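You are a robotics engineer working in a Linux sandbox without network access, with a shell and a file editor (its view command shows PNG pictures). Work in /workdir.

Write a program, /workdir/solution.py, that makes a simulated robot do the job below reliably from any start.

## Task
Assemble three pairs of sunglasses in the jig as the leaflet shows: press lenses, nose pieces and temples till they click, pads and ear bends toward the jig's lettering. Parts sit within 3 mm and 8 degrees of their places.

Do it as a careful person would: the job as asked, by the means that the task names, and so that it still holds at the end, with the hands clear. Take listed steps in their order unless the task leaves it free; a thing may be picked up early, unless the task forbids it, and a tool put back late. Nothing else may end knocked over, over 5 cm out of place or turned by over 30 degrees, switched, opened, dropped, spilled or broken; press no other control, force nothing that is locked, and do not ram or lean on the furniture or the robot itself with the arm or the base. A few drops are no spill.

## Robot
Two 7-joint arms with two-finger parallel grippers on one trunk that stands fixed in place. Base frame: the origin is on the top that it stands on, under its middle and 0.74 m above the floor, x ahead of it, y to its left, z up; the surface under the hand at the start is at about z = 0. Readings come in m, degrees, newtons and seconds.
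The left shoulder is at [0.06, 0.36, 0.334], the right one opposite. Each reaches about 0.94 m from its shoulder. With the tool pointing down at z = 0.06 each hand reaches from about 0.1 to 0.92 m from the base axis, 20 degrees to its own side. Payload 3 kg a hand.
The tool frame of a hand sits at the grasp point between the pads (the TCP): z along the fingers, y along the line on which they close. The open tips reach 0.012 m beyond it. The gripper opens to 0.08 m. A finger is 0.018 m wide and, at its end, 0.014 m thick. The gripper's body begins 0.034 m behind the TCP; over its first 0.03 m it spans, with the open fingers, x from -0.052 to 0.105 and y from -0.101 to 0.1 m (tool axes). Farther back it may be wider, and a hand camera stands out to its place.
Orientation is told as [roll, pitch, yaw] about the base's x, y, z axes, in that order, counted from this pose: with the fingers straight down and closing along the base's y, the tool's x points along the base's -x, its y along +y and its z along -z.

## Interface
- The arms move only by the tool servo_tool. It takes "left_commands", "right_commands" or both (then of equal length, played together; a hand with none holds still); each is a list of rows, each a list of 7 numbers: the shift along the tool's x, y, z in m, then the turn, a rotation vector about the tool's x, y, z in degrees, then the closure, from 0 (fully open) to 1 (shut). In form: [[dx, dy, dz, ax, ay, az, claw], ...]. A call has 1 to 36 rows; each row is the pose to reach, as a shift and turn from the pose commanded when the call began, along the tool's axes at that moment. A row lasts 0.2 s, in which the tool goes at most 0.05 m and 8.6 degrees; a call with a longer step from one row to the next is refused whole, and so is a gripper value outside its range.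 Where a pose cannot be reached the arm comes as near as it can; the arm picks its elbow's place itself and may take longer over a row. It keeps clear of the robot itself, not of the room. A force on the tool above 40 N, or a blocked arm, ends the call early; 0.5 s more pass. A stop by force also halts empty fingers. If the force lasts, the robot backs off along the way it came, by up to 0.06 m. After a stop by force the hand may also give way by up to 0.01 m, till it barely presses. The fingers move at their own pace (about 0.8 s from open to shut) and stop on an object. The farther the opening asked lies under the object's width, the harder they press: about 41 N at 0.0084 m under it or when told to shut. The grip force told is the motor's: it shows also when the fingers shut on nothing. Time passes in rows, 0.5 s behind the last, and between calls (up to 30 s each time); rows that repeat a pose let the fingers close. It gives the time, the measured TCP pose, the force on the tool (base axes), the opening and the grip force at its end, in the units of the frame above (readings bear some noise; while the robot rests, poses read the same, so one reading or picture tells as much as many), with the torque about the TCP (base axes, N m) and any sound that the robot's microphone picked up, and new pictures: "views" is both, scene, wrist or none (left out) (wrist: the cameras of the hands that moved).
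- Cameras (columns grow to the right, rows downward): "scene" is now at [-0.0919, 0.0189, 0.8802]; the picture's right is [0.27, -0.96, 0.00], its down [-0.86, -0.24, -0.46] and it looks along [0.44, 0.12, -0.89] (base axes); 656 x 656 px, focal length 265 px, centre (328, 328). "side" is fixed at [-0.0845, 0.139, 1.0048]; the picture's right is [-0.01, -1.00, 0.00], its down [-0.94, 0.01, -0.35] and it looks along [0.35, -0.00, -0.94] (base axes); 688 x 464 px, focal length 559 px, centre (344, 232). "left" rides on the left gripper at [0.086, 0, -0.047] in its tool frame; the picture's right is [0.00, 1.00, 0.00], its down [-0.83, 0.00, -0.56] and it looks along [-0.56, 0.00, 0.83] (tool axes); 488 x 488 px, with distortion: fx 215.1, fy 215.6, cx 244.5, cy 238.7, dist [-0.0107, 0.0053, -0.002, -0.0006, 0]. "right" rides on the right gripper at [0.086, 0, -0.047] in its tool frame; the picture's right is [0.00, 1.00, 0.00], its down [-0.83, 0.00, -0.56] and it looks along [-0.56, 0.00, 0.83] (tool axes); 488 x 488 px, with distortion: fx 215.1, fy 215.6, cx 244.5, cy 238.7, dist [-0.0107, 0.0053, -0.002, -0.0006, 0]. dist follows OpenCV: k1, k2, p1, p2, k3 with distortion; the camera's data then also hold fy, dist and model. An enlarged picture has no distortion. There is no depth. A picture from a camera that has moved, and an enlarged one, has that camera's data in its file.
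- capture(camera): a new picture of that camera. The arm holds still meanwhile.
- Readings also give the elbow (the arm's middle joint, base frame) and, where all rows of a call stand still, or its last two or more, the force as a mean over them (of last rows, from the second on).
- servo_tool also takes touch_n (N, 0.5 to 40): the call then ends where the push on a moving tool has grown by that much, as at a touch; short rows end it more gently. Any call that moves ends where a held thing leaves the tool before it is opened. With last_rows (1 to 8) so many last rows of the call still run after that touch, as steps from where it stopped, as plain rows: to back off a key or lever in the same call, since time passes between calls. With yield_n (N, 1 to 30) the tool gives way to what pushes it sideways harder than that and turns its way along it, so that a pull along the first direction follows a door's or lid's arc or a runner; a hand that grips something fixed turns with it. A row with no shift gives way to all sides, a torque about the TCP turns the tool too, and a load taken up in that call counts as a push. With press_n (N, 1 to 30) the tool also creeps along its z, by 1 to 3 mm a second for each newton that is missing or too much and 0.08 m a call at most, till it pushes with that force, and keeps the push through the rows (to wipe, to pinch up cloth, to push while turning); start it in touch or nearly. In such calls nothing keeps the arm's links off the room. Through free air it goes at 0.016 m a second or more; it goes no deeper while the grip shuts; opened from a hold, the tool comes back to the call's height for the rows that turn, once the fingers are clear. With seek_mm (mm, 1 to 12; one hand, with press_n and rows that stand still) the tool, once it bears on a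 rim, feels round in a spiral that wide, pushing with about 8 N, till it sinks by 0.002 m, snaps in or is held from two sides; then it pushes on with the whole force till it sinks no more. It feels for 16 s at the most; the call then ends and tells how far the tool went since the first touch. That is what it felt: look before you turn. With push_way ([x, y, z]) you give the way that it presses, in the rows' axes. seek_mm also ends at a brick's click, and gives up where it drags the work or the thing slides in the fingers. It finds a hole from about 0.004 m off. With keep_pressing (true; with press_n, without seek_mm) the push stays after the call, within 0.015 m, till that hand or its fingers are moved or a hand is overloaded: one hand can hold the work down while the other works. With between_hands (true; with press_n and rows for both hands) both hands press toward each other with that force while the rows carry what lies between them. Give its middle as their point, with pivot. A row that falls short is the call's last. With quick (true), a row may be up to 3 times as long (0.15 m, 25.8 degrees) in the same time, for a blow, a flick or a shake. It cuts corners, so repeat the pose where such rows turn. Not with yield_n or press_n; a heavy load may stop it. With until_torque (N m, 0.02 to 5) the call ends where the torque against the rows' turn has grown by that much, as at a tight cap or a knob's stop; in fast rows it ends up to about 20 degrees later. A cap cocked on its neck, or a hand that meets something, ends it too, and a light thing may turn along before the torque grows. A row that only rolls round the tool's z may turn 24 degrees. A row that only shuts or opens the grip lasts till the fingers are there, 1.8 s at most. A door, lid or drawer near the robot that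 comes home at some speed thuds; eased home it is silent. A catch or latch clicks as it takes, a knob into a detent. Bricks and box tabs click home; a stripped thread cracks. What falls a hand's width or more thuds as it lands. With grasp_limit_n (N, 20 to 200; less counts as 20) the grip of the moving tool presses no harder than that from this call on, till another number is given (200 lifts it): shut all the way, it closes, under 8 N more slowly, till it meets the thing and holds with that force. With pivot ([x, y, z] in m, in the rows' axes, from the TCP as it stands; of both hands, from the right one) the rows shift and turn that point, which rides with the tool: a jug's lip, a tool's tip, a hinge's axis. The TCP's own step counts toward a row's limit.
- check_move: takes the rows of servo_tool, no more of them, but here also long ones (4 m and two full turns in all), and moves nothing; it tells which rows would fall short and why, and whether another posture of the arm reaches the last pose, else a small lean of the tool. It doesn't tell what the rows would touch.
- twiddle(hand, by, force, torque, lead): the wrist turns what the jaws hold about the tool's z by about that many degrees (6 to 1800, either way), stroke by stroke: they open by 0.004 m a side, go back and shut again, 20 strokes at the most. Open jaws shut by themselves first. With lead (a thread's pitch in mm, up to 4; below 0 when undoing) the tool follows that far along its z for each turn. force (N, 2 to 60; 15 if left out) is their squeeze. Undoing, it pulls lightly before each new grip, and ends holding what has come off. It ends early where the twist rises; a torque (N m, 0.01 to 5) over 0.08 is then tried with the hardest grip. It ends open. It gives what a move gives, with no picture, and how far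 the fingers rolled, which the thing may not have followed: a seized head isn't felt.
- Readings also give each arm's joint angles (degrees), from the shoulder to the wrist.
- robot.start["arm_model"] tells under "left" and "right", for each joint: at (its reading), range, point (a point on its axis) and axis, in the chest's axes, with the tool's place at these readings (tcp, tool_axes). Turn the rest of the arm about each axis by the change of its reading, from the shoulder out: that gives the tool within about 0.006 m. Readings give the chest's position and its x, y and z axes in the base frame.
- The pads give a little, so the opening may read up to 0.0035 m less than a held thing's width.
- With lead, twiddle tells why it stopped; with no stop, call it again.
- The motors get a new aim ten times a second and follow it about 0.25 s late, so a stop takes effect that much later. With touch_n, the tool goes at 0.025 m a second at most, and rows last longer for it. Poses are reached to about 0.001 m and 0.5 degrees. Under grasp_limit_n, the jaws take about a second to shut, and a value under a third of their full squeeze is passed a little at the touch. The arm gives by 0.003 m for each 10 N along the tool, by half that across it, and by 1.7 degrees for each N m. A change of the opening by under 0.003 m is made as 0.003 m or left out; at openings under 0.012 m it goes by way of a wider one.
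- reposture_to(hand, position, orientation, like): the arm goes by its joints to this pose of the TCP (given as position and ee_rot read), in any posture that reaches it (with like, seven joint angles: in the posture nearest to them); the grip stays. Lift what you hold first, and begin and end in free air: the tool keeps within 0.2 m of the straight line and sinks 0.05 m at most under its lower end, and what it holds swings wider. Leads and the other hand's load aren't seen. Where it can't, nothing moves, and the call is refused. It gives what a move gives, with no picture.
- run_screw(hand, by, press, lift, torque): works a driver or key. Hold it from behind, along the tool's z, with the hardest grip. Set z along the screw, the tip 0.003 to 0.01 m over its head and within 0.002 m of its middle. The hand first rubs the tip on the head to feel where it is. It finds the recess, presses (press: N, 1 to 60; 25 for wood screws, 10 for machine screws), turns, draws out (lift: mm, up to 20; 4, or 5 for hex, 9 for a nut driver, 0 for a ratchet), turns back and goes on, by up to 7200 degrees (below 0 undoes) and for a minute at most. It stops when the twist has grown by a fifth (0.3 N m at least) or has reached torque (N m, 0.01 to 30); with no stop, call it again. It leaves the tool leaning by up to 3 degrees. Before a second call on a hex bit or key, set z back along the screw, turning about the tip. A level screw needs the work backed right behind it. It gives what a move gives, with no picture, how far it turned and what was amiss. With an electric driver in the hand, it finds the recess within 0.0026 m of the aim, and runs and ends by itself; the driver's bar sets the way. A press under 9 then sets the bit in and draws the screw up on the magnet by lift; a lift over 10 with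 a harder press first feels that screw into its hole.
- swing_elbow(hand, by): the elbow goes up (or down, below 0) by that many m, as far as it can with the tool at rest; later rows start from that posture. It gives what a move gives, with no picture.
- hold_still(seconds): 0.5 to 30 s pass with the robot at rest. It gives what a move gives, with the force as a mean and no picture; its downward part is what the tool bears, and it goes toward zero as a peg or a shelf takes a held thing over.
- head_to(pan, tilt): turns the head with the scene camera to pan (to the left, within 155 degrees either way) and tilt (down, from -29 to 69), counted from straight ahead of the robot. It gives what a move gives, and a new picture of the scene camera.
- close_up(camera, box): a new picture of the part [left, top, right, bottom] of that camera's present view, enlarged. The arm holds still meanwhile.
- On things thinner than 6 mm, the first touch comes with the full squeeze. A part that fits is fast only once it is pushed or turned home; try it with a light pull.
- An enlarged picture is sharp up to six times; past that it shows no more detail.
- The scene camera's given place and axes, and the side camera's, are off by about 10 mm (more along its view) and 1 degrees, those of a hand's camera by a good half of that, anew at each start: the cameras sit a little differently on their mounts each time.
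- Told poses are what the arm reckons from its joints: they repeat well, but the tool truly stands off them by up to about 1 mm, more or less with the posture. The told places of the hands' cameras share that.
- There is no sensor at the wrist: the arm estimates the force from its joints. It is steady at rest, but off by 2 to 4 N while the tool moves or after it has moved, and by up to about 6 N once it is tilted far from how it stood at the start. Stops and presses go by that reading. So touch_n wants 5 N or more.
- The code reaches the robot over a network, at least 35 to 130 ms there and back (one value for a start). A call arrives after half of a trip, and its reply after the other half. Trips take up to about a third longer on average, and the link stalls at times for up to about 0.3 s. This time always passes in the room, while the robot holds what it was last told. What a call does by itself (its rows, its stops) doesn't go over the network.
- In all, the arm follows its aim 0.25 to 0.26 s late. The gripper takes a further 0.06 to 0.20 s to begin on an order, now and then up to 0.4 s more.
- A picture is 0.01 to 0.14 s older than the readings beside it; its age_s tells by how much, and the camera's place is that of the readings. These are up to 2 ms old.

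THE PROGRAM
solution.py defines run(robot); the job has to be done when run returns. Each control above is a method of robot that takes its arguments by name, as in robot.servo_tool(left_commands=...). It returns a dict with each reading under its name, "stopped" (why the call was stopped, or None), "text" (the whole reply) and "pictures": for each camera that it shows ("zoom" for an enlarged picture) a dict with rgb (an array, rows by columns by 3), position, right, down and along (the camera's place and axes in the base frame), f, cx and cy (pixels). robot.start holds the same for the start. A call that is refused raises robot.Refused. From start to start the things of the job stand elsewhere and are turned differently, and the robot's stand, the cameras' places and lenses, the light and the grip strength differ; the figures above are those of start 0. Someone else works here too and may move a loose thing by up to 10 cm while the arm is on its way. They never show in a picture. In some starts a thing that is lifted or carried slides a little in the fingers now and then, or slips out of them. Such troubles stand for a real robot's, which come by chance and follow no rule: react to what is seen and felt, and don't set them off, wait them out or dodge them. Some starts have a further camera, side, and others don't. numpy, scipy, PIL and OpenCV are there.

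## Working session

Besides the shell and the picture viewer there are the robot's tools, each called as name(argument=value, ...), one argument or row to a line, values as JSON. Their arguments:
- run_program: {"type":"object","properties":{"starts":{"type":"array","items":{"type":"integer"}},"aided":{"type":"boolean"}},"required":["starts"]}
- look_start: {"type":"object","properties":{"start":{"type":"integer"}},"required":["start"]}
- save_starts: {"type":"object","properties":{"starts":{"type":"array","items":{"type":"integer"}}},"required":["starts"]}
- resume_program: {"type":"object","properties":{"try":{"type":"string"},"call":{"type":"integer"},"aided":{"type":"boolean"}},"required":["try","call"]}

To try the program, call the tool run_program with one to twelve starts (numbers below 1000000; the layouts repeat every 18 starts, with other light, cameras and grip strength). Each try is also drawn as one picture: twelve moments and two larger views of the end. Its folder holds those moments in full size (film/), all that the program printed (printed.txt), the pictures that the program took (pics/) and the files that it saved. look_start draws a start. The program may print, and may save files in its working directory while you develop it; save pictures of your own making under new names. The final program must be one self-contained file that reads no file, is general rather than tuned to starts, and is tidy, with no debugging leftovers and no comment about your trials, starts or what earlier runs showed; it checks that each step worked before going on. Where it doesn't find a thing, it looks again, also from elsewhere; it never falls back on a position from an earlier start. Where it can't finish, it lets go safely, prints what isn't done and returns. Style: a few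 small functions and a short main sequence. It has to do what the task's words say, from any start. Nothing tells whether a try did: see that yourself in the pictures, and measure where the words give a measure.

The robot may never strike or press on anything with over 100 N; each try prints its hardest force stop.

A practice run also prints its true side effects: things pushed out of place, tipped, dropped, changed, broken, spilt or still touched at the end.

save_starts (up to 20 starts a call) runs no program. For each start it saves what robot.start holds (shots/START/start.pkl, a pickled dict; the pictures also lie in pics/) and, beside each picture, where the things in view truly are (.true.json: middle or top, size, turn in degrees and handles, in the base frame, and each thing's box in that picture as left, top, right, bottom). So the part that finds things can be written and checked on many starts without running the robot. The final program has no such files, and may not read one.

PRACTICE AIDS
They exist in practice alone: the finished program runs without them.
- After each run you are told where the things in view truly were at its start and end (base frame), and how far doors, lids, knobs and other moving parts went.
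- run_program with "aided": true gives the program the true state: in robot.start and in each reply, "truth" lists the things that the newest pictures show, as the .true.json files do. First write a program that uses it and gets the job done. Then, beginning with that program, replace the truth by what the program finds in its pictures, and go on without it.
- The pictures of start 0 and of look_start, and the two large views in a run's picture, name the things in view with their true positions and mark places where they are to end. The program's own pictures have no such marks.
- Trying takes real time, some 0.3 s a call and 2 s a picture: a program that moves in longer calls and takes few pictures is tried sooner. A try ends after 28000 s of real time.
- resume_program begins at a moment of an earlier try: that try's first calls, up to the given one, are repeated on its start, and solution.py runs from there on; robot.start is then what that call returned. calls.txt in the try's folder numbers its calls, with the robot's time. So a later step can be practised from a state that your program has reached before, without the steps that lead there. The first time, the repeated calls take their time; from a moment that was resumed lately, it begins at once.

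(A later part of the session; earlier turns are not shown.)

```bash
cd /workdir && cat src/50* src/60*
```

```text
# ---------------------------------------------------------------- the arms

class Mishap(Exception):
    """A step did not go as meant."""


class Chain:
    """The kinematics of one arm."""

    def __init__(self, start, name):
        model = start['arm_model'][name]
        chest = frame(np.multiply(start['chest position'], 1000), np.transpose(start['chest axes']))
        self.points = apply(chest, np.multiply(model['point'], 1000))
        self.axes = unit(model['axis'] @ chest[:3, :3].T)
        self.tool = chest @ frame(np.multiply(model['tcp'], 1000), np.transpose(model['tool_axes']))
        self.rest = np.array(model['at'])
        self.low, self.high = np.transpose(model['range']) + [[4], [-4]]

    def forward(self, joints):
        """For rows of joint angles: the tool's poses, and points on and directions of the joints' axes."""
        turns = Rotation.from_rotvec((self.axes * (joints - self.rest)[:, :, None]).reshape(-1, 3), degrees=True)
        axes, offset, points, ways = np.eye(3)[None].repeat(len(joints), 0), 0, [], []
        for point, axis, rotation in zip(self.points, self.axes, turns.as_matrix().reshape(-1, 7, 3, 3).swapaxes(0, 1)):
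            points.append(axes @ point + offset)
            ways.append(axes @ axis)
            axes = axes @ rotation
            offset = points[-1] - axes @ point
        return frame(offset, axes) @ self.tool, np.stack(points, 1), np.stack(ways, 1)

    def solve(self, pose, joints, rounds=30):
        """Moves rows of joint angles toward a tool pose. Returns them, and which of them reach it."""
        for _ in range(rounds):
            tools, points, ways = self.forward(joints)
            angles = Rotation.from_matrix(pose[:3, :3] @ tools[:, :3, :3].swapaxes(1, 2)).as_rotvec()
            errors = np.c_[place(pose) - place(tools), 200 * angles]
            if np.abs(errors).max() < .5:
                break
            effects = np.concatenate([np.cross(ways, place(tools)[:, None] - points), 200 * ways], 2)
            weights = np.tile([1, 1, .3, 1, 1, 1, 1], (len(joints), 1))
            for _ in range(2):
                weighted = effects * weights[:, :, None]
                pulls = np.linalg.solve(weighted.swapaxes(1, 2) @ effects + 100 * np.eye(6), errors[:, :, None])
                steps = np.degrees(weighted @ pulls)[:, :, 0]
                weights = np.where(np.where(steps < 0, joints <= self.low, joints >= self.high), .001, weights)
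            joints = np.clip(joints + steps / np.maximum(1, np.abs(steps).max(1)[:, None] / 25), self.low, self.high)
        return joints, np.abs(errors).max(1) < 1

    def postures(self, pose):
        """Rows of joint angles that reach a tool pose."""
        sign, (x, y, _) = self.axes[0, 2], place(pose) - self.points[0]
        bends = [(0, 0, 40), (25, 0, 40), (-25, 0, 40), (0, 70, 15), (0, -70, 15)]
        bends += [(elbow, wrist, -15) for elbow in (-30, 0, 30) for wrist in (-140, 140)]
        seeds = np.array([(sign * np.degrees(np.arctan2(y, x)), 10, a, 130, b, c, 0) for a, b, c in bends])
        roll = inv(self.forward(seeds)[0]) @ pose
        seeds[:, 6] = (sign * np.degrees(np.arctan2(roll[:, 1, 0] - roll[:, 0, 1], roll[:, 0, 0] + roll[:, 1, 1]))
                       + 225) % 360 - 225
        joints, reached = self.solve(pose, seeds)
        return joints[reached]

    def strain(self, joints):
        """How awkward postures are: twisted, or near the joints' ends."""
        room = np.minimum(joints - self.low, self.high - joints)
        return np.abs(joints[:, 4]) / 100 + np.abs(joints[:, 2]) / 60 + np.maximum(0, 1.5 - room / 8).sum(1)

    def bones(self, joints):
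        """Points along the forearm and the wrist, for rows of joint angles."""
        points = self.forward(joints)[1]
        elbow, wrist, flange = points[:, 3], points[:, 4], points[:, 6]
        knuckle = flange + 107 * -self.forward(joints)[0][:, :3, 2]
        return np.stack([*np.linspace(elbow, wrist, 5), knuckle], 1)


def hand_boxes(narrow, wide):
    """The room that the hand takes with its jaws between two openings, as low and high corners in the tool frame."""
    boxes = [(-24, -105, -100, 24, 105, -32), (-36, -50, -110, 36, 50, -42), (-48, -48, -200, 48, 48, -97),
             (-56, -19, -88, -28, 19, -40), (30, -21, -103, 113, 21, -42)]
    for half, inner, outer, back, tip in ((5.5, 0, 14.5, 0, 12), (8.8, 0, 15, -7, 9.5), (10, 8, 21, -16, -6),
                                          (10.5, 13, 27, -37, -16)):
        near, far = narrow / 2 + inner, wide / 2 + outer
        boxes += [(-half, near, back, half, far, tip), (-half, -far, back, half, -near, tip)]
    return np.reshape(boxes, (-1, 2, 3))


def load_box(kind, grip):
    points = apply(inv(grip.pose), kind.cloud)
    return np.array([[points.min(0), points.max(0)]])


def camera_pose(shot):
    axes = Rotation.from_matrix(np.transpose([shot['right'], shot['down'], shot['along']])).as_matrix()
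    return frame(np.multiply(shot['position'], 1000), axes)


class Arm:
    """One arm with its gripper and camera."""

    def __init__(self, robot, name):
        self.robot, self.name, self.chain = robot, name, Chain(robot.start, name)
        self.lens = robot.start['pictures'][name]
        self.mount, self.grey, self.claw, self.snapped = np.eye(4), 160, 0, False
        self.held, self.grip, self.origin = None, None, None
        self.read(robot.start)
        self.aim, self.camera = self.pose, inv(self.pose) @ camera_pose(self.lens)
        x, y, _ = self.chain.points[0]
        self.foot = Shape(solid(lathe(x, y, [(90, 0), (90, 420)]))).cloud(15)
        self.bulk = Shape(solid(lathe(x, y, [(103, 0), (103, 200), (115, 400), (115, 670)])), box(x, 480, y - 115, y + 115, 670, 900)).cloud(15)
        self.parking = shift(350, y, 700) @ DOWN
        postures = self.chain.postures(self.parking)
        self.parked = postures[self.chain.strain(postures).argmin()]

    def read(self, reply):
        self.pose = frame(np.multiply(reply[f'{self.name}_position'], 1000)) @ turn('xyz', *reply[f'{self.name}_ee_rot']) @ DOWN
        self.joints = np.array(reply[f'{self.name}_joint angles'])
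        self.width, self.push = reply[f'{self.name}_gripper_width'] * 1000, reply[f'{self.name}_contact_force'][2]
        self.snapped |= 'snap' in reply['text']
        if self.held and self.width < self.grip.width - 2.5:
            part, self.held, self.aim = self.held, None, self.pose
            part.pose = shift(*place(self.pose)[:2], 10)
            raise Mishap(f'a {part.kind.name} slipped out of the fingers')
        return reply

    def play(self, poses, **options):
        """Leads the tool through poses, one a row."""
        rows = np.c_[twist(inv(self.aim) @ np.array(poses)) / ([1000] * 3 + [1] * 3), np.full(len(poses), self.claw)]
        reply = self.read(self.robot.servo_tool(**{f'{self.name}_commands': rows.tolist()}, **options))
        strayed = reply['stopped'] or norm(place(poses[-1]) - place(self.pose)) > 1.5
        self.aim = self.pose if strayed else poses[-1]
        return reply

    def glide(self, goal, step=12, **options):
        """Moves the tool in a straight line."""
        way = twist(inv(self.aim) @ goal)
        count = int(np.clip(np.ceil(max(norm(way[:3]) / step, norm(way[3:]) / 4)), 1, 35))
        return self.play([*self.aim @ untwist(np.linspace(0, way, count + 1)[1:]), goal], **options)

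    def lower(self, goal):
        """Moves gently to a pose or a touch on the way. Returns how far above the pose the tool ends."""
        if self.aim[2, 3] - goal[2, 3] < 25 or not self.glide(shift(z=18) @ goal, 4, touch_n=8)['stopped']:
            self.glide(goal, 1.2, touch_n=6)
        return self.pose[2, 3] - goal[2, 3]

    def rise(self, height):
        """Lifts the tool straight up to a height."""
        for _ in range(2):
            if self.pose[2, 3] < height - 3:
                self.glide(shift(z=height - self.aim[2, 3]) @ self.aim, 8)

    def jaws(self, opening, **options):
        claw = float(np.clip(1 - opening / 80, 0, 1))
        if claw != self.claw or options:
            self.claw = claw
            self.play([self.aim] * 2, **options)

    def press(self):
        """Pushes down harder and harder, then eases off. Tells whether something snapped."""
        way = (-self.aim[2, :3]).tolist()
        pushes = [dict(press_n=force, push_way=way) for force in (12, 18, 24, 30)] + [{}] * 4
        for options in pushes:
            if self.snapped or self.play([shift(z=0 if options else -1.2) @ self.aim] * 4, **options)['stopped']:
                break
        if self.push > 8:
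            self.glide(shift(z=(self.push - 4) / 3) @ self.aim, 1.5)
        return self.snapped

    def swing(self, joints, pose=None):
        """Goes by the joints to a posture."""
        pose = self.chain.forward(joints[None])[0][0] if pose is None else pose
        angles = Rotation.from_matrix((pose @ DOWN)[:3, :3]).as_euler('xyz', degrees=True)
        reply = self.robot.reposture_to(hand=self.name, position=(place(pose) / 1000).tolist(),
                                        orientation=angles.tolist(), like=joints.tolist())
        self.read(reply)
        self.aim = self.pose if reply['stopped'] else pose
        if reply['stopped']:
            raise Mishap(f'the {self.name} arm was stopped on its way')

    def boxes(self):
        hand = hand_boxes(self.width, self.width)
        return np.vstack([hand, load_box(self.held.kind, self.grip)]) if self.held else hand

    def snap(self, point=None, radius=0, blockers=()):
        """An enlarged picture of what lies within a radius of a point, or of the whole view."""
        lens, size = self.lens, len(self.lens['rgb'])
        corner, side = np.zeros(2), size
        if point is not None:
            local = apply(inv(self.pose @ self.camera @ self.mount), point)[0]
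            side = np.clip(2 * lens['f'] * radius * norm(local) / local[2] ** 2, size / 6, size)
            corner = np.clip(local[:2] / local[2] * lens['f'] + (lens['cx'], lens['cy']) - side / 2, 0, size - side)
        shot = self.robot.close_up(camera=self.name, box=[int(v) for v in (*corner, *corner + side)])['pictures']['zoom']
        hand = Shape(*finger_solids(self.width), box(-21, 21, -102, 102, -100, -36))
        return Picture(shot['rgb'], camera_pose(shot) @ self.mount, shot['f'], np.array([shot['cx'], shot['cy']]) - .5,
                       self.grey, [(hand, self.pose), *blockers])


# ---------------------------------------------------------------- planning

Stop = namedtuple('Stop', 'arm pose hover joints')
CORNERS = np.indices((2, 2, 2)).reshape(3, -1).T


def clearance(poses, boxes, obstacles, cap=15):
    """For each pose of some boxes, their distance from the table and from obstacle points, up to a cap."""
    room = np.full(len(poses), float(cap))
    for low, high in boxes:
        corners = apply(poses, low + CORNERS * (high - low))
        room = np.minimum(room, corners[:, :, 2].min(1))
        near = obstacles[obstacles[:, 2] > corners[:, :, 2].min() - cap]
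        near = near[((near > corners.min((0, 1)) - cap) & (near < corners.max((0, 1)) + cap)).all(1)]
        if len(near):
            beyond = np.abs(apply(shift(*-(low + high) / 2) @ inv(poses), near)) - (high - low) / 2
            room = np.minimum(room, (norm(np.maximum(beyond, 0), axis=2) + np.minimum(beyond.max(2), 0)).min(1))
    return room


def arm_clearance(arm, joints, obstacles):
    """For each row of joint angles, the distance of the forearm and wrist from the table and the obstacles."""
    bones = arm.chain.bones(joints)
    tall = obstacles[(obstacles[:, 2] > 35) & (norm(obstacles[:, :2] - arm.chain.points[0, :2], axis=1) > 95)]
    return np.minimum(bones[:, :, 2] - 40, KDTree(tall).query(bones, distance_upper_bound=80)[0]).min(1) - 58


def cheapest(options, price, enough=4):
    """Prices (estimate, option) pairs, the most hopeful first. Returns the cheapest one's result, or None."""
    best, count = None, 0
    for estimate, option in sorted(options, key=lambda pair: pair[0]):
        if best and (count >= enough or estimate >= best[0]):
            break
        offer = price(*option)
        if offer:
            count += 1
            if not best or estimate + offer[0] < best[0]:
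                best = estimate + offer[0], offer[1]


def reach_estimate(arm, pose):
    """A rough cost of a tool pose, from its lean and its distance from the shoulder."""
    distance = norm((place(pose) - arm.chain.points[0])[:2])
    return angle(-pose[:3, 2], UP) / 25 + max(0, 330 - distance) / 60 + max(0, distance - 680) / 80


def posture_for(arm, pose, hover, joints_before, obstacles):
    """The cheapest (cost, Stop) that lets the arm go straight between a hover pose and a pose."""
    if norm(place(pose) - arm.chain.points[0]) > 1000:
        return None
    high = arm.chain.postures(hover)
    if not len(high):
        return None
    low, reached = arm.chain.solve(pose, high)
    room = arm_clearance(arm, np.vstack([high, low]), obstacles).reshape(2, -1).min(0)
    reached &= (np.abs(high - low).max(1) < 40) & (room > 0)
    if not reached.any():
        return None
    costs = (arm.chain.strain(high) + arm.chain.strain(low)) / 2 + np.abs(high - joints_before).max(1) / 300
    costs += np.maximum(0, 1 - room / 20)
    best = np.where(reached, costs, np.inf).argmin()
    return costs[best], Stop(arm, pose, hover, high[best])


def approach(arm, pose, kind, grip, joints_before, obstacles):
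    """The cheapest (cost, Stop) for coming straight down to a pose where a part is taken or left."""
    hand, load = hand_boxes(grip.width, grip.opening), load_box(kind, grip)
    fit_at_pose = clearance(pose[None], hand, obstacles, 4)[0]
    if fit_at_pose < .2 or clearance(pose[None], hand[:5], apply(pose @ inv(grip.pose), kind.cloud))[0] < 0:
        return None
    line = frame(np.outer(np.arange(8, 210, 8), (0, 0, 1))) @ pose
    overhead = obstacles[obstacles[:, 2] > max(35, place(pose)[2] - 20)]
    room = np.minimum(clearance(line, hand, obstacles), clearance(line, load, overhead))
    free = (np.minimum.accumulate(room) > .2) & (np.minimum(room, clearance(line, load, obstacles)) > 12)
    heights = np.nonzero(free[4:])[0] + 4
    offer = len(heights) and posture_for(arm, pose, line[heights[0]], joints_before, obstacles)
    return offer and (offer[0] + heights[0] / 15 + max(0, 1.5 - fit_at_pose) / 2, offer[1])


def routes(arm, goal):
    """Yields lists of postures that lead from the arm's present one to a goal, the plainest first."""
    def lifted(joints, height):
        pose = arm.chain.forward(joints[None])[0][0]
        return arm.chain.solve(shift(z=max(0, height - pose[2, 3])) @ pose, joints[None], 6)[0][0]

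    start = arm.joints
    yield [goal]
    for height in (120, 220, 320, 420):
        yield [lifted(start, height), lifted(goal, height), goal]
    for _ in range(60):
        via = (start + goal) / 2 + rng.normal(size=7) * (25, 15, 15, 20, 15, 20, 15)
        via = lifted(np.clip(via, arm.chain.low, arm.chain.high), rng.uniform(150, 450))
        yield [lifted(start, rng.uniform(0, 350)), via, lifted(goal, rng.uniform(0, 350)), goal]


def waypoints(start, route, step):
    """The postures along a route, at most a step apart in each joint but the last."""
    points = []
    for a, b in zip([start, *route], route):
        points += list(np.linspace(a, b, int(np.ceil(np.abs((b - a) * ([1] * 6 + [.6])).max() / step)) + 1)[1:])
    return np.reshape(points, (-1, 7))


def travel(stop, obstacles):
    """Takes the arm to the stop's hover pose by a way that is clear of the obstacles."""
    def room(path):
        pieces = np.array_split(arm.chain.forward(path)[0], len(path) // 10 + 1)
        hand = min(clearance(poses, arm.boxes(), obstacles).min() for poses in pieces)
        return np.array([hand, arm_clearance(arm, path, obstacles).min()])

    arm, refused = stop.arm, 0
    for _ in range(6):
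        need = np.minimum(room(np.array([arm.joints, stop.joints])) - 3, 10)
        clear = (route for route in islice(routes(arm, stop.joints), refused, None)
                 if (room(np.vstack([waypoints(arm.joints, route, 1.5), stop.joints])) > need).all())
        route = next(clear, None)
        if not route:
            break
        try:
            for joints in waypoints(arm.joints, route, 45)[:-1]:
                arm.swing(joints)
            return arm.swing(stop.joints, stop.hover)
        except arm.robot.Refused:
            refused += 2
    raise Mishap(f'the {arm.name} arm found no way')
```

```bash
cd /workdir && cat src/70*
```

```text
# ---------------------------------------------------------------- looking about

POLE = Shape(solid(lathe(-20, 0, [(75, 0), (75, 900)]))).cloud(15)
SPOTS = [(x, y, 14) for y in range(-375, 376, 150) for x in (-200, -50, 100)]
SPOTS += [(250, y, 14) for y in (375, 225, -225, -375)]
SPOTS += [(x, y, 14) for y in (-525, 525) for x in (-200, -50, 100, 250)] + [(-350, y, 14) for y in range(-375, 376, 150)]


class Cell:
    """The two arms, and what is known of the things before them. One arm works while the other is parked."""

    def __init__(self, robot):
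        self.arms = [Arm(robot, name) for name in ('left', 'right')]
        self.arm, self.jig, self.fixtures, self.parts = None, None, np.zeros((0, 3)), []

    def obstacles(self, arm, passed=None):
        clouds = [part.cloud() for part in self.parts if part not in (passed, arm.held)]
        return np.vstack([self.fixtures, POLE, *clouds, *[a.foot if a is arm else a.bulk for a in self.arms]])

    def blockers(self, passed=None):
        """The tall things that may hide something, as (shape, pose) pairs."""
        temples = [(part.kind.shape, part.pose) for part in self.parts
                   if part.kind in TEMPLE.values() and part not in (passed, self.arm.held)]
        return [(LEAFLET, self.jig), (HOLDERS, self.jig), *temples]

    def park(self):
        if self.arm:
            travel(Stop(self.arm, self.arm.parking, self.arm.parking, self.arm.parked), self.obstacles(self.arm))
        self.arm = None

    def go(self, stop):
        if stop.arm is not self.arm:
            self.park()
        self.arm = stop.arm
        travel(stop, self.obstacles(stop.arm))

    def switch_cost(self, arm):
        return 0 if arm is self.arm else 1.5

    def viewpoint(self, point, radius, distance, slant=0, unlike=(), arms=None):
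        """A stop from which a camera sees a ball, at about a slant and from another side than some pictures."""
        options, obstacles = [], cache(self.obstacles)
        for arm, yaw, pitch, aside in product(arms or self.arms, yaws(45), (-15, 0, 17, 34), (0, -17, -34)):
            attitude = yaw @ turn('y', pitch) @ DOWN
            camera = attitude @ arm.camera @ arm.mount
            sight = (camera @ turn('x', -aside))[:3, 2]
            pose = frame(point - distance * sight - place(camera)) @ attitude
            if abs(aside) + np.degrees(np.arctan(radius / distance)) < 47:
                cost = sum(8 * np.exp(-(angle(sight, point - place(other.camera)) / 25) ** 2) for other in unlike)
                cost += abs(angle(-sight, UP) - slant) / 20 + norm(twist(inv(arm.pose) @ pose)[3:]) / 150
                options.append((cost + reach_estimate(arm, pose) + self.switch_cost(arm), (arm, pose)))

        def price(arm, pose):
            clear = clearance(pose[None], arm.boxes(), obstacles(arm), 30)[0] > 25
            return clear and posture_for(arm, pose, pose, arm.joints, obstacles(arm))

        return cheapest(options, price)

    def look(self, point, radius, distance, passed=None, **wishes):
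        stop = self.viewpoint(point, radius, distance, **wishes)
        if not stop:
            raise Mishap('no camera can be brought to a place')
        self.go(stop)
        return self.arm.snap(point, radius, self.blockers(passed))

    def set_jig(self, pose):
        self.jig = pose
        cloud = np.vstack([STATION.cloud(3), HOLDERS.cloud(3), LEAFLET.cloud(6), SURROUNDINGS.cloud(15)])
        self.fixtures = apply(pose, cloud[cloud[:, 2] > 1])

    def find_station(self):
        """Finds the jig with its trays in views from high up."""
        found = []
        for y in (100, -100, 300, -300):
            point = np.array([430, y, 10])
            self.go(self.viewpoint(point, 500, 550))
            picture = self.arm.snap()
            for pose in matches(STATION, (0, 9), yaws(4), picture, point, 350, 4)[:3]:
                pose = fit(STATION, pose, [picture], (6, 6, 6, 1, 1, 2, 6), 2)
                found.append((support(STATION, pose, picture, 2), pose))
            mark, pose = max(found, key=lambda pair: pair[0])
            if mark > .45 and y < 0:
                break
        if mark < .3:
            raise Mishap('the jig was not found')
        self.set_jig(level(pose, 0))
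        self.parts = [Part(TEMPLE['cream'], self.jig @ slot, 0) for slot in RACK]

    def calibrate(self, arm):
        """Finds how a hand's camera truly sits, from views of the jig and of the fingers."""
        pictures, views, greys = [], [], []
        while len(views) < 6 and len(pictures) < 9:
            pictures.append(self.look(place(self.jig), 175, 290, slant=30, unlike=pictures, arms=[arm]))
            pose = fit(JIG, self.jig, pictures[-1:], (8, 8, 8, 1, 1, 1, 4), .8)
            pose = polish(JIG, pose, pictures[-1:], (10, 10, 10, 3, 3, 3, 0), .55)
            if support(JIG, pose, pictures[-1], .55) > .5:
                views.append((pictures[-1].camera, pose))
                greys.append(np.median(skin_colours(NESTS, pose, pictures[-1]), 0))
        if len(views) < 4:
            raise Mishap(f'the {arm.name} camera does not show the jig')
        mount, _ = solve_mount(self.jig, views, [])
        arm.jaws(30)
        picture, fingers = arm.snap(place(arm.pose), 30), Shape(*finger_solids(30))
        picture.camera, picture.blockers = inv(arm.pose) @ picture.camera, []
        pose = fit(fingers, picture.camera @ inv(picture.camera @ mount), [picture], (1, 1, 1, 1, 1, 1, 0), .2)
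        pose = polish(fingers, pose, [picture], (5, 5, 5, 2, 2, 2, 0), .15)
        arm.mount, jig = solve_mount(self.jig, views, [(picture.camera, pose)])
        arm.grey = np.median(greys, 0)
        arm.jaws(80)
        self.set_jig(jig)

    def read_rack(self):
        """Tells the colours of the temples in the rack."""
        middle, pictures = apply(self.jig, HOLDERS.middle + (0, 10, 60))[0], []
        self.parts = [Part(TEMPLE['cream'], self.jig @ slot, 0) for slot in RACK]
        for _ in range(2):
            pictures.append(self.look(middle, 150, 320, slant=45, unlike=pictures))
            pictures[-1].blockers = pictures[-1].blockers[:3]
        for part in self.parts:
            part.pose = fit(part.kind.shape, part.pose, pictures, (1, 1, .5, 1, 1, 1, 0), .6, np.eye(4))
            part.merit, part.kind = max(((merit(kind, part.pose, pictures), kind) for kind in TEMPLE.values()),
                                        key=lambda pair: pair[0])
        self.parts = [part for part in self.parts if part.merit > .15]

    def is_known(self, found, passed=None):
        return any(part.kind is found.kind and part is not passed and norm(part.middle() - found.middle()) < 10
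                   for part in self.parts)

    def inspect(self, part):
        """Measures a part from two sides. Tells whether it was there."""
        kind, middle, pictures = part.kind, part.middle(), []
        upright = part.cloud()[:, 2].max() > 100
        for _ in range(2):
            pictures.append(self.look(middle, kind.shape.radius + 22, 170 + kind.shape.radius, part,
                                      slant=45 if upright else 15, unlike=pictures))
        found = sightings(kind, pictures, middle, 20, 0 if upright else 1, [part.pose])
        found = [new for new in found if new.merit > kind.sure and not self.is_known(new, part)]
        if found:
            part.pose, part.merit = found[0].pose, found[0].merit
        return bool(found)

    def missing(self):
        return [kind for kind in KINDS if sum(part.kind is kind for part in self.parts) < kind.count]

    def search(self, near=None):
        """Looks over the table, from near a point on, until all parts are known."""
        spots = apply(self.jig, SPOTS)
        for spot in spots if near is None else spots[np.argsort(norm(spots - near, axis=1))]:
            if self.missing() and self.viewpoint(spot, 165, 380):
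                picture = self.look(spot, 165, 380)
                for kind in self.missing():
                    for part in sightings(kind, [picture], spot, 80, kind.count):
                        if part.merit > .45 * kind.sure and kind in self.missing() and not self.is_known(part):
                            if part.merit > 1.3 * kind.sure or self.inspect(part):
                                self.parts.append(part)

    def prepare(self):
        for arm in self.arms:
            arm.rise(450)
        for self.arm in self.arms:
            self.park()
        self.find_station()
        for arm in sorted(self.arms, key=self.switch_cost):
            self.calibrate(arm)
        self.read_rack()
        self.search()
```

```bash
cd /workdir && cat src/80*; cat dev/hooks.py; cat dev/exp2.py
```

```text
# ---------------------------------------------------------------- the job

Plan = namedtuple('Plan', 'twin grip goal source target')
ABOVE = shift(z=5)


def plan_move(cell, part, goals, leans=(0,)):
    """The best way to carry a part to one of some (cost, pose) goals, or None."""
    kind, obstacles = part.kind, cache(lambda arm: cell.obstacles(arm, part))

    @cache
    def source(arm, t, g):
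        pose = part.pose @ kind.twins[t] @ kind.grips[g].pose
        return approach(arm, pose, kind, kind.grips[g], arm.joints, obstacles(arm))

    def price(arm, t, g, goal):
        first, grip = source(arm, t, g), kind.grips[g]
        second = first and approach(arm, ABOVE @ goal @ grip.pose, kind, grip, first[1].joints, obstacles(arm))
        return second and (first[0] + second[0], Plan(kind.twins[t], grip, goal, first[1], second[1]))

    options = []
    for (t, twin), (g, grip) in product(enumerate(kind.twins), enumerate(kind.grips)):
        start = part.pose @ twin @ grip.pose
        if start[2, 2] < -.55 and abs(start[2, 1]) < .6:
            for (cost, goal), lean in product(goals, leans):
                goal = leaning(kind, goal, grip, lean) if lean else goal
                end = goal @ grip.pose
                options += [(cost + abs(lean) / 8 + grip.cost + cell.switch_cost(arm) + reach_estimate(arm, start)
                             + reach_estimate(arm, end), (arm, t, g, goal)) for arm in cell.arms if end[2, 2] < -.55]
    return cheapest(options, price)


def leaning(kind, pose, grip, lean):
    """A pose on the table, tipped about the line on which the jaws close."""
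    pose = pose @ grip.pose @ turn('y', lean) @ inv(grip.pose)
    return shift(z=-apply(pose, kind.cloud)[:, 2].min()) @ pose


def take(cell, part, plan):
    """Grips a part and lifts it."""
    arm, kind, grip = plan.source.arm, part.kind, plan.grip
    cell.go(plan.source)
    arm.jaws(grip.opening)
    picture = arm.snap(part.middle(), kind.shape.radius + 15, cell.blockers(part))
    pose = fit(kind.shape, part.pose, [picture], (1, 1, .5, 1.5, 1.5, 1.5, 0), max(kind.grain, .35))
    if merit(kind, pose, [picture]) < .5 * kind.sure or norm(apply(pose, kind.shape.middle) - part.middle()) > 3:
        raise Mishap(f'the {kind.name} is no longer where it was')
    goal = pose @ plan.twin @ grip.pose
    arm.glide(shift(z=arm.aim[2, 3] - goal[2, 3]) @ goal)
    if arm.lower(goal) < 1.5:
        arm.jaws(0, grasp_limit_n=kind.force)
    if abs(arm.width - grip.width) > 2.5:
        let_go(arm, grip.opening, plan.source)
        raise Mishap(f'the fingers missed the {kind.name}')
    x, _, z = place(inv(goal) @ arm.pose)
    arm.held, arm.grip, arm.origin = part, grip._replace(pose=grip.pose @ shift(x, 0, z), width=arm.width), pose @ plan.twin
    arm.rise(plan.source.hover[2, 3])


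def let_go(arm, opening, stop):
    if arm.held:
        arm.held.pose, arm.held = arm.pose @ inv(arm.grip.pose), None
    arm.jaws(opening)
    arm.rise(stop.hover[2, 3])


def measure_hold(arm):
    """Finds how the held part lies in the fingers."""
    kind, guess = arm.held.kind, arm.pose @ inv(arm.grip.pose)
    picture = arm.snap(apply(guess, kind.shape.middle)[0], kind.shape.radius + 8)
    poses = [fit(kind.shape, guess, [picture], spread, kind.grain / 1.5, arm.grip.pose)
             for spread in ((1, .5, .5, 1.5, 2, 1.5, 0), (3, .5, 3, 2, 10, 2, 0))]
    marks = [merit(kind, pose, [picture]) for pose in poses]
    arm.grip = arm.grip._replace(pose=inv(poses[int(marks[1] > 1.15 * marks[0])]) @ arm.pose)


def hover_over(cell, goal):
    """Brings the held part over a pose, with its place in the fingers measured there."""
    arm = cell.arm
    for _ in range(3):
        offer = approach(arm, ABOVE @ goal @ arm.grip.pose, arm.held.kind, arm.grip, arm.joints, cell.obstacles(arm))
        if not offer:
            break
        cell.go(offer[1])
        before = arm.grip.pose
        measure_hold(arm)
        if np.abs(twist(inv(before) @ arm.grip.pose)).max() < 4:
            return offer[1]
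    raise Mishap(f'the {arm.held.kind.name} cannot be put down as it is held')


def descend(arm, goal):
    """Lowers the held part to a pose until it touches. Returns how far above the pose it ends."""
    tool = goal @ arm.grip.pose
    arm.glide(shift(z=arm.aim[2, 3] - tool[2, 3]) @ tool)
    return arm.lower(shift(z=-2) @ tool) - 2


def put_down(cell, goal):
    stop = hover_over(cell, goal)
    descend(cell.arm, goal)
    let_go(cell.arm, cell.arm.grip.opening, stop)


def set_aside(cell, part):
    """Lays a part flat on a free patch of the table."""
    kind, others = part.kind, KDTree(np.vstack([cell.obstacles(arm, part) for arm in cell.arms]))
    rest = shift(z=-kind.cloud[:, 2].min())
    goals = [cell.jig @ shift(x, y) @ yaw @ rest for x in (-165, -200) for y in range(-300, 301, 50) for yaw in yaws(90)]
    goals = [(norm(place(goal) - part.middle()) / 200 + min(reach_estimate(arm, goal @ DOWN) for arm in cell.arms), goal)
             for goal in goals if others.query(apply(goal, kind.cloud))[0].min() > 22]
    plan = plan_move(cell, part, sorted(goals, key=lambda pair: pair[0])[:12], (0, -25, 25))
    if not plan:
        raise Mishap(f'the {kind.name} cannot be gripped where it lies')
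    take(cell, part, plan)
    put_down(cell, plan.goal)


def holder(cell, seat):
    """The front that a seat belongs to, or None for a front's own seat in the jig."""
    if seat.kind is not FRONT[seat.colour]:
        return next(part for part in cell.parts if part.kind is FRONT[seat.colour])


def seat_pose(cell, seat):
    front = holder(cell, seat)
    return (front.pose if front else cell.jig) @ shift(*seat.place)


def sight_seat(cell, seat):
    """The pose of a seat as the working hand's camera sees it now."""
    arm, front = cell.arm, holder(cell, seat)
    shape, pose = (front.kind.shape, front.pose) if front else (JIG, cell.jig)
    load = [(arm.held.kind.shape, arm.pose @ inv(arm.grip.pose))] if arm.held else []
    picture = arm.snap(place(pose), shape.radius + 10, cell.blockers() + load)
    seen = fit(shape, pose, [picture], (1, 1, .7, .3, .3, .5, 0), .4 if front else .6)
    if support(shape, seen, picture, .5) < .15 or np.abs(twist(inv(pose) @ seen)).max() > 3:
        raise Mishap(f'the seat of the {seat.kind.name} is not where it was')
    return seen @ shift(*seat.place)


def in_the_way(cell, part, goal):
    """The loose parts that lie on a part or where it is to go."""
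    here, there = KDTree(part.cloud()[:, :2]), KDTree(apply(goal, part.kind.cloud)[:, :2])

    def covers(points):
        gaps, nearest = here.query(points[:, :2])
        return (gaps < 1.5).any() and np.median((points[:, 2] - part.cloud()[nearest, 2])[gaps < 1.5]) > 0

    return [other for other in cell.parts if other is not part and not other.seat and other.kind not in TEMPLE.values()
            and (there.query(other.cloud()[:, :2])[0].min() < 5 or covers(other.cloud()))]


def misfit(part, goal):
    """How far a part is from a pose, in mm and in degrees, taking the nearest of its like turns."""
    errors = [twist(inv(goal) @ part.pose @ twin) for twin in part.kind.twins]
    error = min(errors, key=lambda error: norm(error[3:]))
    return norm(error[:3]), norm(error[3:])


def press_home(cell, part, goal, stop):
    """Presses a part that lies on its seat with the shut fingertips. Tells whether it clicked."""
    arm = cell.arm
    top = place(goal) + UP * (part.kind.cloud[:, 2].max() + tip_drop(angle(-arm.aim[:3, 2], UP)))
    tips = frame(top, arm.aim[:3, :3]) @ shift(z=-3)
    arm.jaws(0)
    arm.glide(shift(z=arm.aim[2, 3] - tips[2, 3]) @ tips)
    clicked = arm.lower(shift(z=-1) @ tips) < 5 and arm.press()
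    arm.rise(stop.hover[2, 3])
    return clicked


def insert(cell, part, seat):
    """Puts the held part on its seat and makes it fast."""
    arm, kind = cell.arm, part.kind
    stop = hover_over(cell, seat_pose(cell, seat))
    goal, arm.snapped = sight_seat(cell, seat), False
    gap = descend(arm, goal)
    if kind in TEMPLE.values() and (gap > 6 or not arm.press()):
        arm.rise(stop.hover[2, 3])
        raise Mishap(f'the {kind.name} did not click')
    let_go(arm, arm.grip.opening, stop)
    if kind in FRONT.values():
        if not cell.inspect(part) or np.any(np.greater(misfit(part, goal), (2.5, 2))):
            raise Mishap(f'the {kind.name} does not lie in its nest')
        goal = level(part.pose, goal[2, 3])
    elif not arm.snapped and not press_home(cell, part, goal, stop):
        raise Mishap(f'the {kind.name} did not click')
    part.pose, part.seat = goal, seat


def relocate(cell, part):
    """Measures a loose part anew, and searches for it if it has gone. Tells whether it was still there."""
    if cell.inspect(part):
        return True
    cell.parts.remove(part)
    cell.search(part.middle())
    return False


def loose(cell, kind):
    return [part for part in cell.parts if part.kind is kind and not part.seat]


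def work_on(cell, seat):
    """Fills a seat, or does what has to be done before it can be filled."""
    if not loose(cell, seat.kind):
        cell.search()
        return
    goal = seat_pose(cell, seat)
    part = min(loose(cell, seat.kind), key=lambda part: (part.tries, len(in_the_way(cell, part, goal))))
    part.tries += 1
    hindrances = in_the_way(cell, part, goal)
    part = hindrances[0] if hindrances else part
    if not relocate(cell, part):
        return
    plan = not hindrances and plan_move(cell, part, [(0, goal)])
    if plan:
        take(cell, part, plan)
        cell.go(plan.target)
        insert(cell, part, seat)
    else:
        set_aside(cell, part)


def recover(cell):
    """Puts a part that is still held back where it came from, and lifts the hand."""
    arm = cell.arm
    if arm:
        arm.rise(arm.pose[2, 3] + 30)
        if arm.held:
            put_down(cell, arm.origin)


def open_seats(cell, seats):
    return [seat for seat in seats if seat not in [part.seat for part in cell.parts]]


def do_step(cell, seats):
    """Fills the seats of one of the leaflet's steps, the easiest first."""
    tries = Counter()

    def trouble(seat):
        goal = seat_pose(cell, seat)
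        return tries[seat] + 2 * min([len(in_the_way(cell, part, goal)) for part in loose(cell, seat.kind)], default=9)

    while open_seats(cell, seats):
        seat = min(open_seats(cell, seats), key=trouble)
        tries[seat] += 1
        if tries[seat] > 8:
            raise Mishap(f'gave up on a {seat.kind.name}')
        try:
            work_on(cell, seat)
        except Mishap as mishap:
            print(f'Trying again: {mishap}.')
            recover(cell)


def run(robot):
    cell = Cell(robot)
    try:
        cell.prepare()
        for seats in STEPS:
            do_step(cell, seats)
    except Mishap as mishap:
        print(f'Stopped: {mishap}.')
    undone = [f'{seat.kind.name} of the {seat.colour} pair' for seats in STEPS for seat in open_seats(cell, seats)]
    print('Not done: ' + ', '.join(undone) if undone else 'All three pairs are assembled.')
    cell.park()


# ================================================================ DEV HOOKS
import os, pickle, time, traceback, sys
np.set_printoptions(suppress=True, linewidth=200, precision=1)
_G = dict(n=0, t=0, pic=0, truth=None, quiet=0, cell=None)
def say(*a):
    with open('log.txt', 'a') as f: f.write('%4d %5.0f %4.0f ' % (_G['n'], _G['t'], time.process_time()) + ' '.join(str(x) for x in a) + '\n')
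def _show(T): return '%s%s' % (place(T).round(1), Rotation.from_matrix(T[:3, :3]).as_euler('xyz', degrees=True).round(1))
def _rel(T):
    c = _G['cell']; return _show(T if c is None or c.jig is None else inv(c.jig) @ T)
class _Proxy:
    def __init__(s, r): s.r, s.start, s.Refused = r, r.start, r.Refused
    def __getattr__(s, name):
        def call(**kw):
            try: r = getattr(s.r, name)(**kw)
            except s.r.Refused as e:
                _G['n'] += 1; say('   REFUSED', name, str(e)[:200], {k: np.round(v, 3) for k, v in kw.items() if k in ('position', 'like')}); raise
            _G['n'] += 1; _G['t'] = r.get('t', _G['t'])
            if r.get('truth') is not None: _G['truth'] = r['truth']
            if name != 'close_up':
                h = kw.get('hand') or ('left' if 'left_commands' in kw else 'right')
                extra = [l for l in r['text'].split('\n') if l and not l.startswith(('left_', 'right_', 't:', 'chest', 'head', 'truth', 'left joints', 'right joints', 'stopped in', 'stops so'))]
                say('   .', name[:5], h[0], {k: v for k, v in kw.items() if k.endswith('_n') or k.endswith('_mm')} or '', np.array(r[h + '_position']) * 1e3, np.array(r[h + '_ee_rot']).round().astype(int),
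                    'F', np.array(r[h + '_contact_force']).round().astype(int), 'w%.1f' % (r[h + '_gripper_width'] * 1e3), 'q%s' % np.array(r[h + '_joint angles']).round().astype(int) if name[0] == 'r' else '',
                    ' | '.join(extra)[:200], ('STOP ' + r['stopped'][-110:]) if r['stopped'] else '')
            return r
        return call
def _wrap(owner, name, after=None, before=None):
    f = getattr(owner, name) if owner else globals()[name]
    def g(*a, **k):
        if before: before(*a, **k)
        r = f(*a, **k)
        if after: after(r, *a, **k)
        return r
    setattr(owner, name, g) if owner else globals().__setitem__(name, g)
def _snapped(P, arm, *a, **k):
    _G['pic'] += 1; P.id = _G['pic']; os.makedirs('p', exist_ok=True)
    pickle.dump(dict(png=cv2.imencode('.jpg', P.image[:, :, ::-1], [1, 96])[1], camera=P.camera, focal=P.focal, centre=P.centre, grey=P.grey, tool=arm.pose, hand=arm.name,
                     blockers=[(s.triangles, T) for s, T in P.blockers], truth=_G['truth']), open('p/%d.pkl' % P.id, 'wb'))
    say('   pic', P.id, arm.name[0])
def _name(shape):
    return next((k.name for k in KINDS if k.shape is shape), 'JIG' if shape is JIG else 'STATION' if shape is STATION else 'fingers')
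def _fitted(T, shape, guess, pictures, *a, **k):
    with open('fits.pkl', 'ab') as f: pickle.dump((_name(shape), [p.id for p in pictures], guess, T, a), f)
    if not _G['quiet']: say('  fit', _name(shape), [p.id for p in pictures], _rel(T), 'd', twist(inv(guess) @ T), 'sup %.2f' % support(shape, T, pictures[0], .45))
def _true(part):
    key = part.kind.name.replace(' front', ' sunglass').replace(' temple', ' click')
    T = [t for t in _G['truth'] or [] if key in t['name']]
    if not T: return ''
    t = min(T, key=lambda t: norm(np.array(t['centre']) * 1e3 - part.middle()))
    return 'TRUE d%s tilt %s' % (part.middle() - np.array(t['centre']) * 1e3, t['tilt'])
def _hush(*a, **k): _G['quiet'] += 1
def _sighted(found, kind, pictures, *a, **k):
    _G['quiet'] -= 1
    with open('sight.pkl', 'ab') as f: pickle.dump((kind.name, [p.id for p in pictures], [(p.merit, p.pose) for p in found]), f)
    if found and (found[0].merit > .1 or len(pictures) > 1):
        say('  sight', kind.name, [p.id for p in pictures], ' '.join('%.2f' % p.merit for p in found), _rel(found[0].pose), _true(found[0]))
def _planned(plan, cell, part, *a, **k):
    say(' plan', part.kind.name, plan and '%s cost %.1f open %d pick %s put %s' % (plan.source.arm.name, plan.grip.cost, plan.grip.opening, _rel(plan.source.pose @ DOWN), _rel(plan.target.pose @ DOWN)))
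def _state(cell, seat):
    say('WORK', seat.kind.name, seat.colour, seat.place)
    os.makedirs('s', exist_ok=True)
    pickle.dump(dict(jig=cell.jig, arm=cell.arm and cell.arm.name, arms=[(a.mount, a.grey, a.claw, a.aim, a.joints) for a in cell.arms], pic=_G['pic'], n=_G['n'],
                     parts=[(p.kind.name, p.pose, p.merit, p.seat and (p.seat.colour, p.seat.place), p.tries) for p in cell.parts]), open('s/%d.pkl' % _G['n'], 'wb'))
_wrap(Arm, 'snap', _snapped); _wrap(None, 'fit', _fitted); _wrap(None, 'sightings', _sighted, _hush); _wrap(None, 'plan_move', _planned); _wrap(None, 'work_on', None, _state)
_wrap(Cell, '__init__', lambda r, c, *a: _G.update(cell=c))
_wrap(Cell, 'calibrate', lambda r, c, arm: say('CALIB', arm.name, twist(arm.mount).round(2).tolist(), _show(c.jig), arm.grey))
_wrap(Cell, 'read_rack', lambda r, c: say('RACK', [(p.kind.name[:3], round(float(p.merit), 2)) for p in c.parts]))
_wrap(Cell, 'search', lambda r, c, *a: say('SEARCHED missing', [k.name for k in c.missing()]))
_wrap(None, 'measure_hold', lambda r, arm: say(' HOLD', arm.held.kind.name, twist(inv(_G['g0']) @ arm.grip.pose)), lambda arm: _G.update(g0=arm.grip.pose))
_wrap(None, 'descend', lambda r, arm, goal: say(' GAP', arm.held.kind.name, '%.1f' % r))
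_wrap(None, 'insert', lambda r, c, part, seat: say('DONE', part.kind.name, _rel(part.pose)))
_wrap(None, 'set_aside', None, lambda c, part: say(' ASIDE', part.kind.name))
def print(*a): say('PRINT', *a); sys.stdout.write(' '.join(map(str, a))[:150] + '\n')
_run = run
def run(robot):
    proxy = _Proxy(robot)
    if os.path.exists('/workdir/tmp/resume.txt'):
        folder, n = open('/workdir/tmp/resume.txt').read().split()
        S = pickle.load(open(f'/workdir/runs/{folder}/s/{n}.pkl', 'rb')); first = pickle.load(open(f'/workdir/runs/{folder}/start.pkl', 'rb'))
        _G.update(n=S['n'], pic=S['pic']); proxy.start = first
        def prepare(c):
            c.set_jig(S['jig']); c.arm = next((a for a in c.arms if a.name == S['arm']), None)
            for a, (a.mount, a.grey, a.claw, a.aim, _) in zip(c.arms, S['arms']): a.read(robot.start)
            for name, pose, m, seat, tries in S['parts']:
                p = Part(next(k for k in KINDS if k.name == name), pose, m); p.tries = tries; c.parts.append(p)
                p.seat = seat and next(s for step in STEPS for s in step if s.kind is p.kind and (s.colour, s.place) == seat)
        Cell.prepare = prepare
    else:
        pickle.dump(dict(robot.start), open('start.pkl', 'wb'))
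    try: _run(proxy)
    except Exception:
        say(traceback.format_exc()); sys.stdout.write(traceback.format_exc()[-600:])
    say('END')

def _run(robot):
    cell = Cell(robot); cell.prepare()
    for part in sorted(cell.parts, key=lambda p: p.middle()[1]):
        if part.kind in TEMPLE.values() and part.middle()[0] - cell.jig[0, 3] < -30: continue
        try: ok = cell.inspect(part)
        except Mishap as m: ok = m
        say('INSPECT', part.kind.name, ok)
    _state(cell, STEPS[0][0])
```

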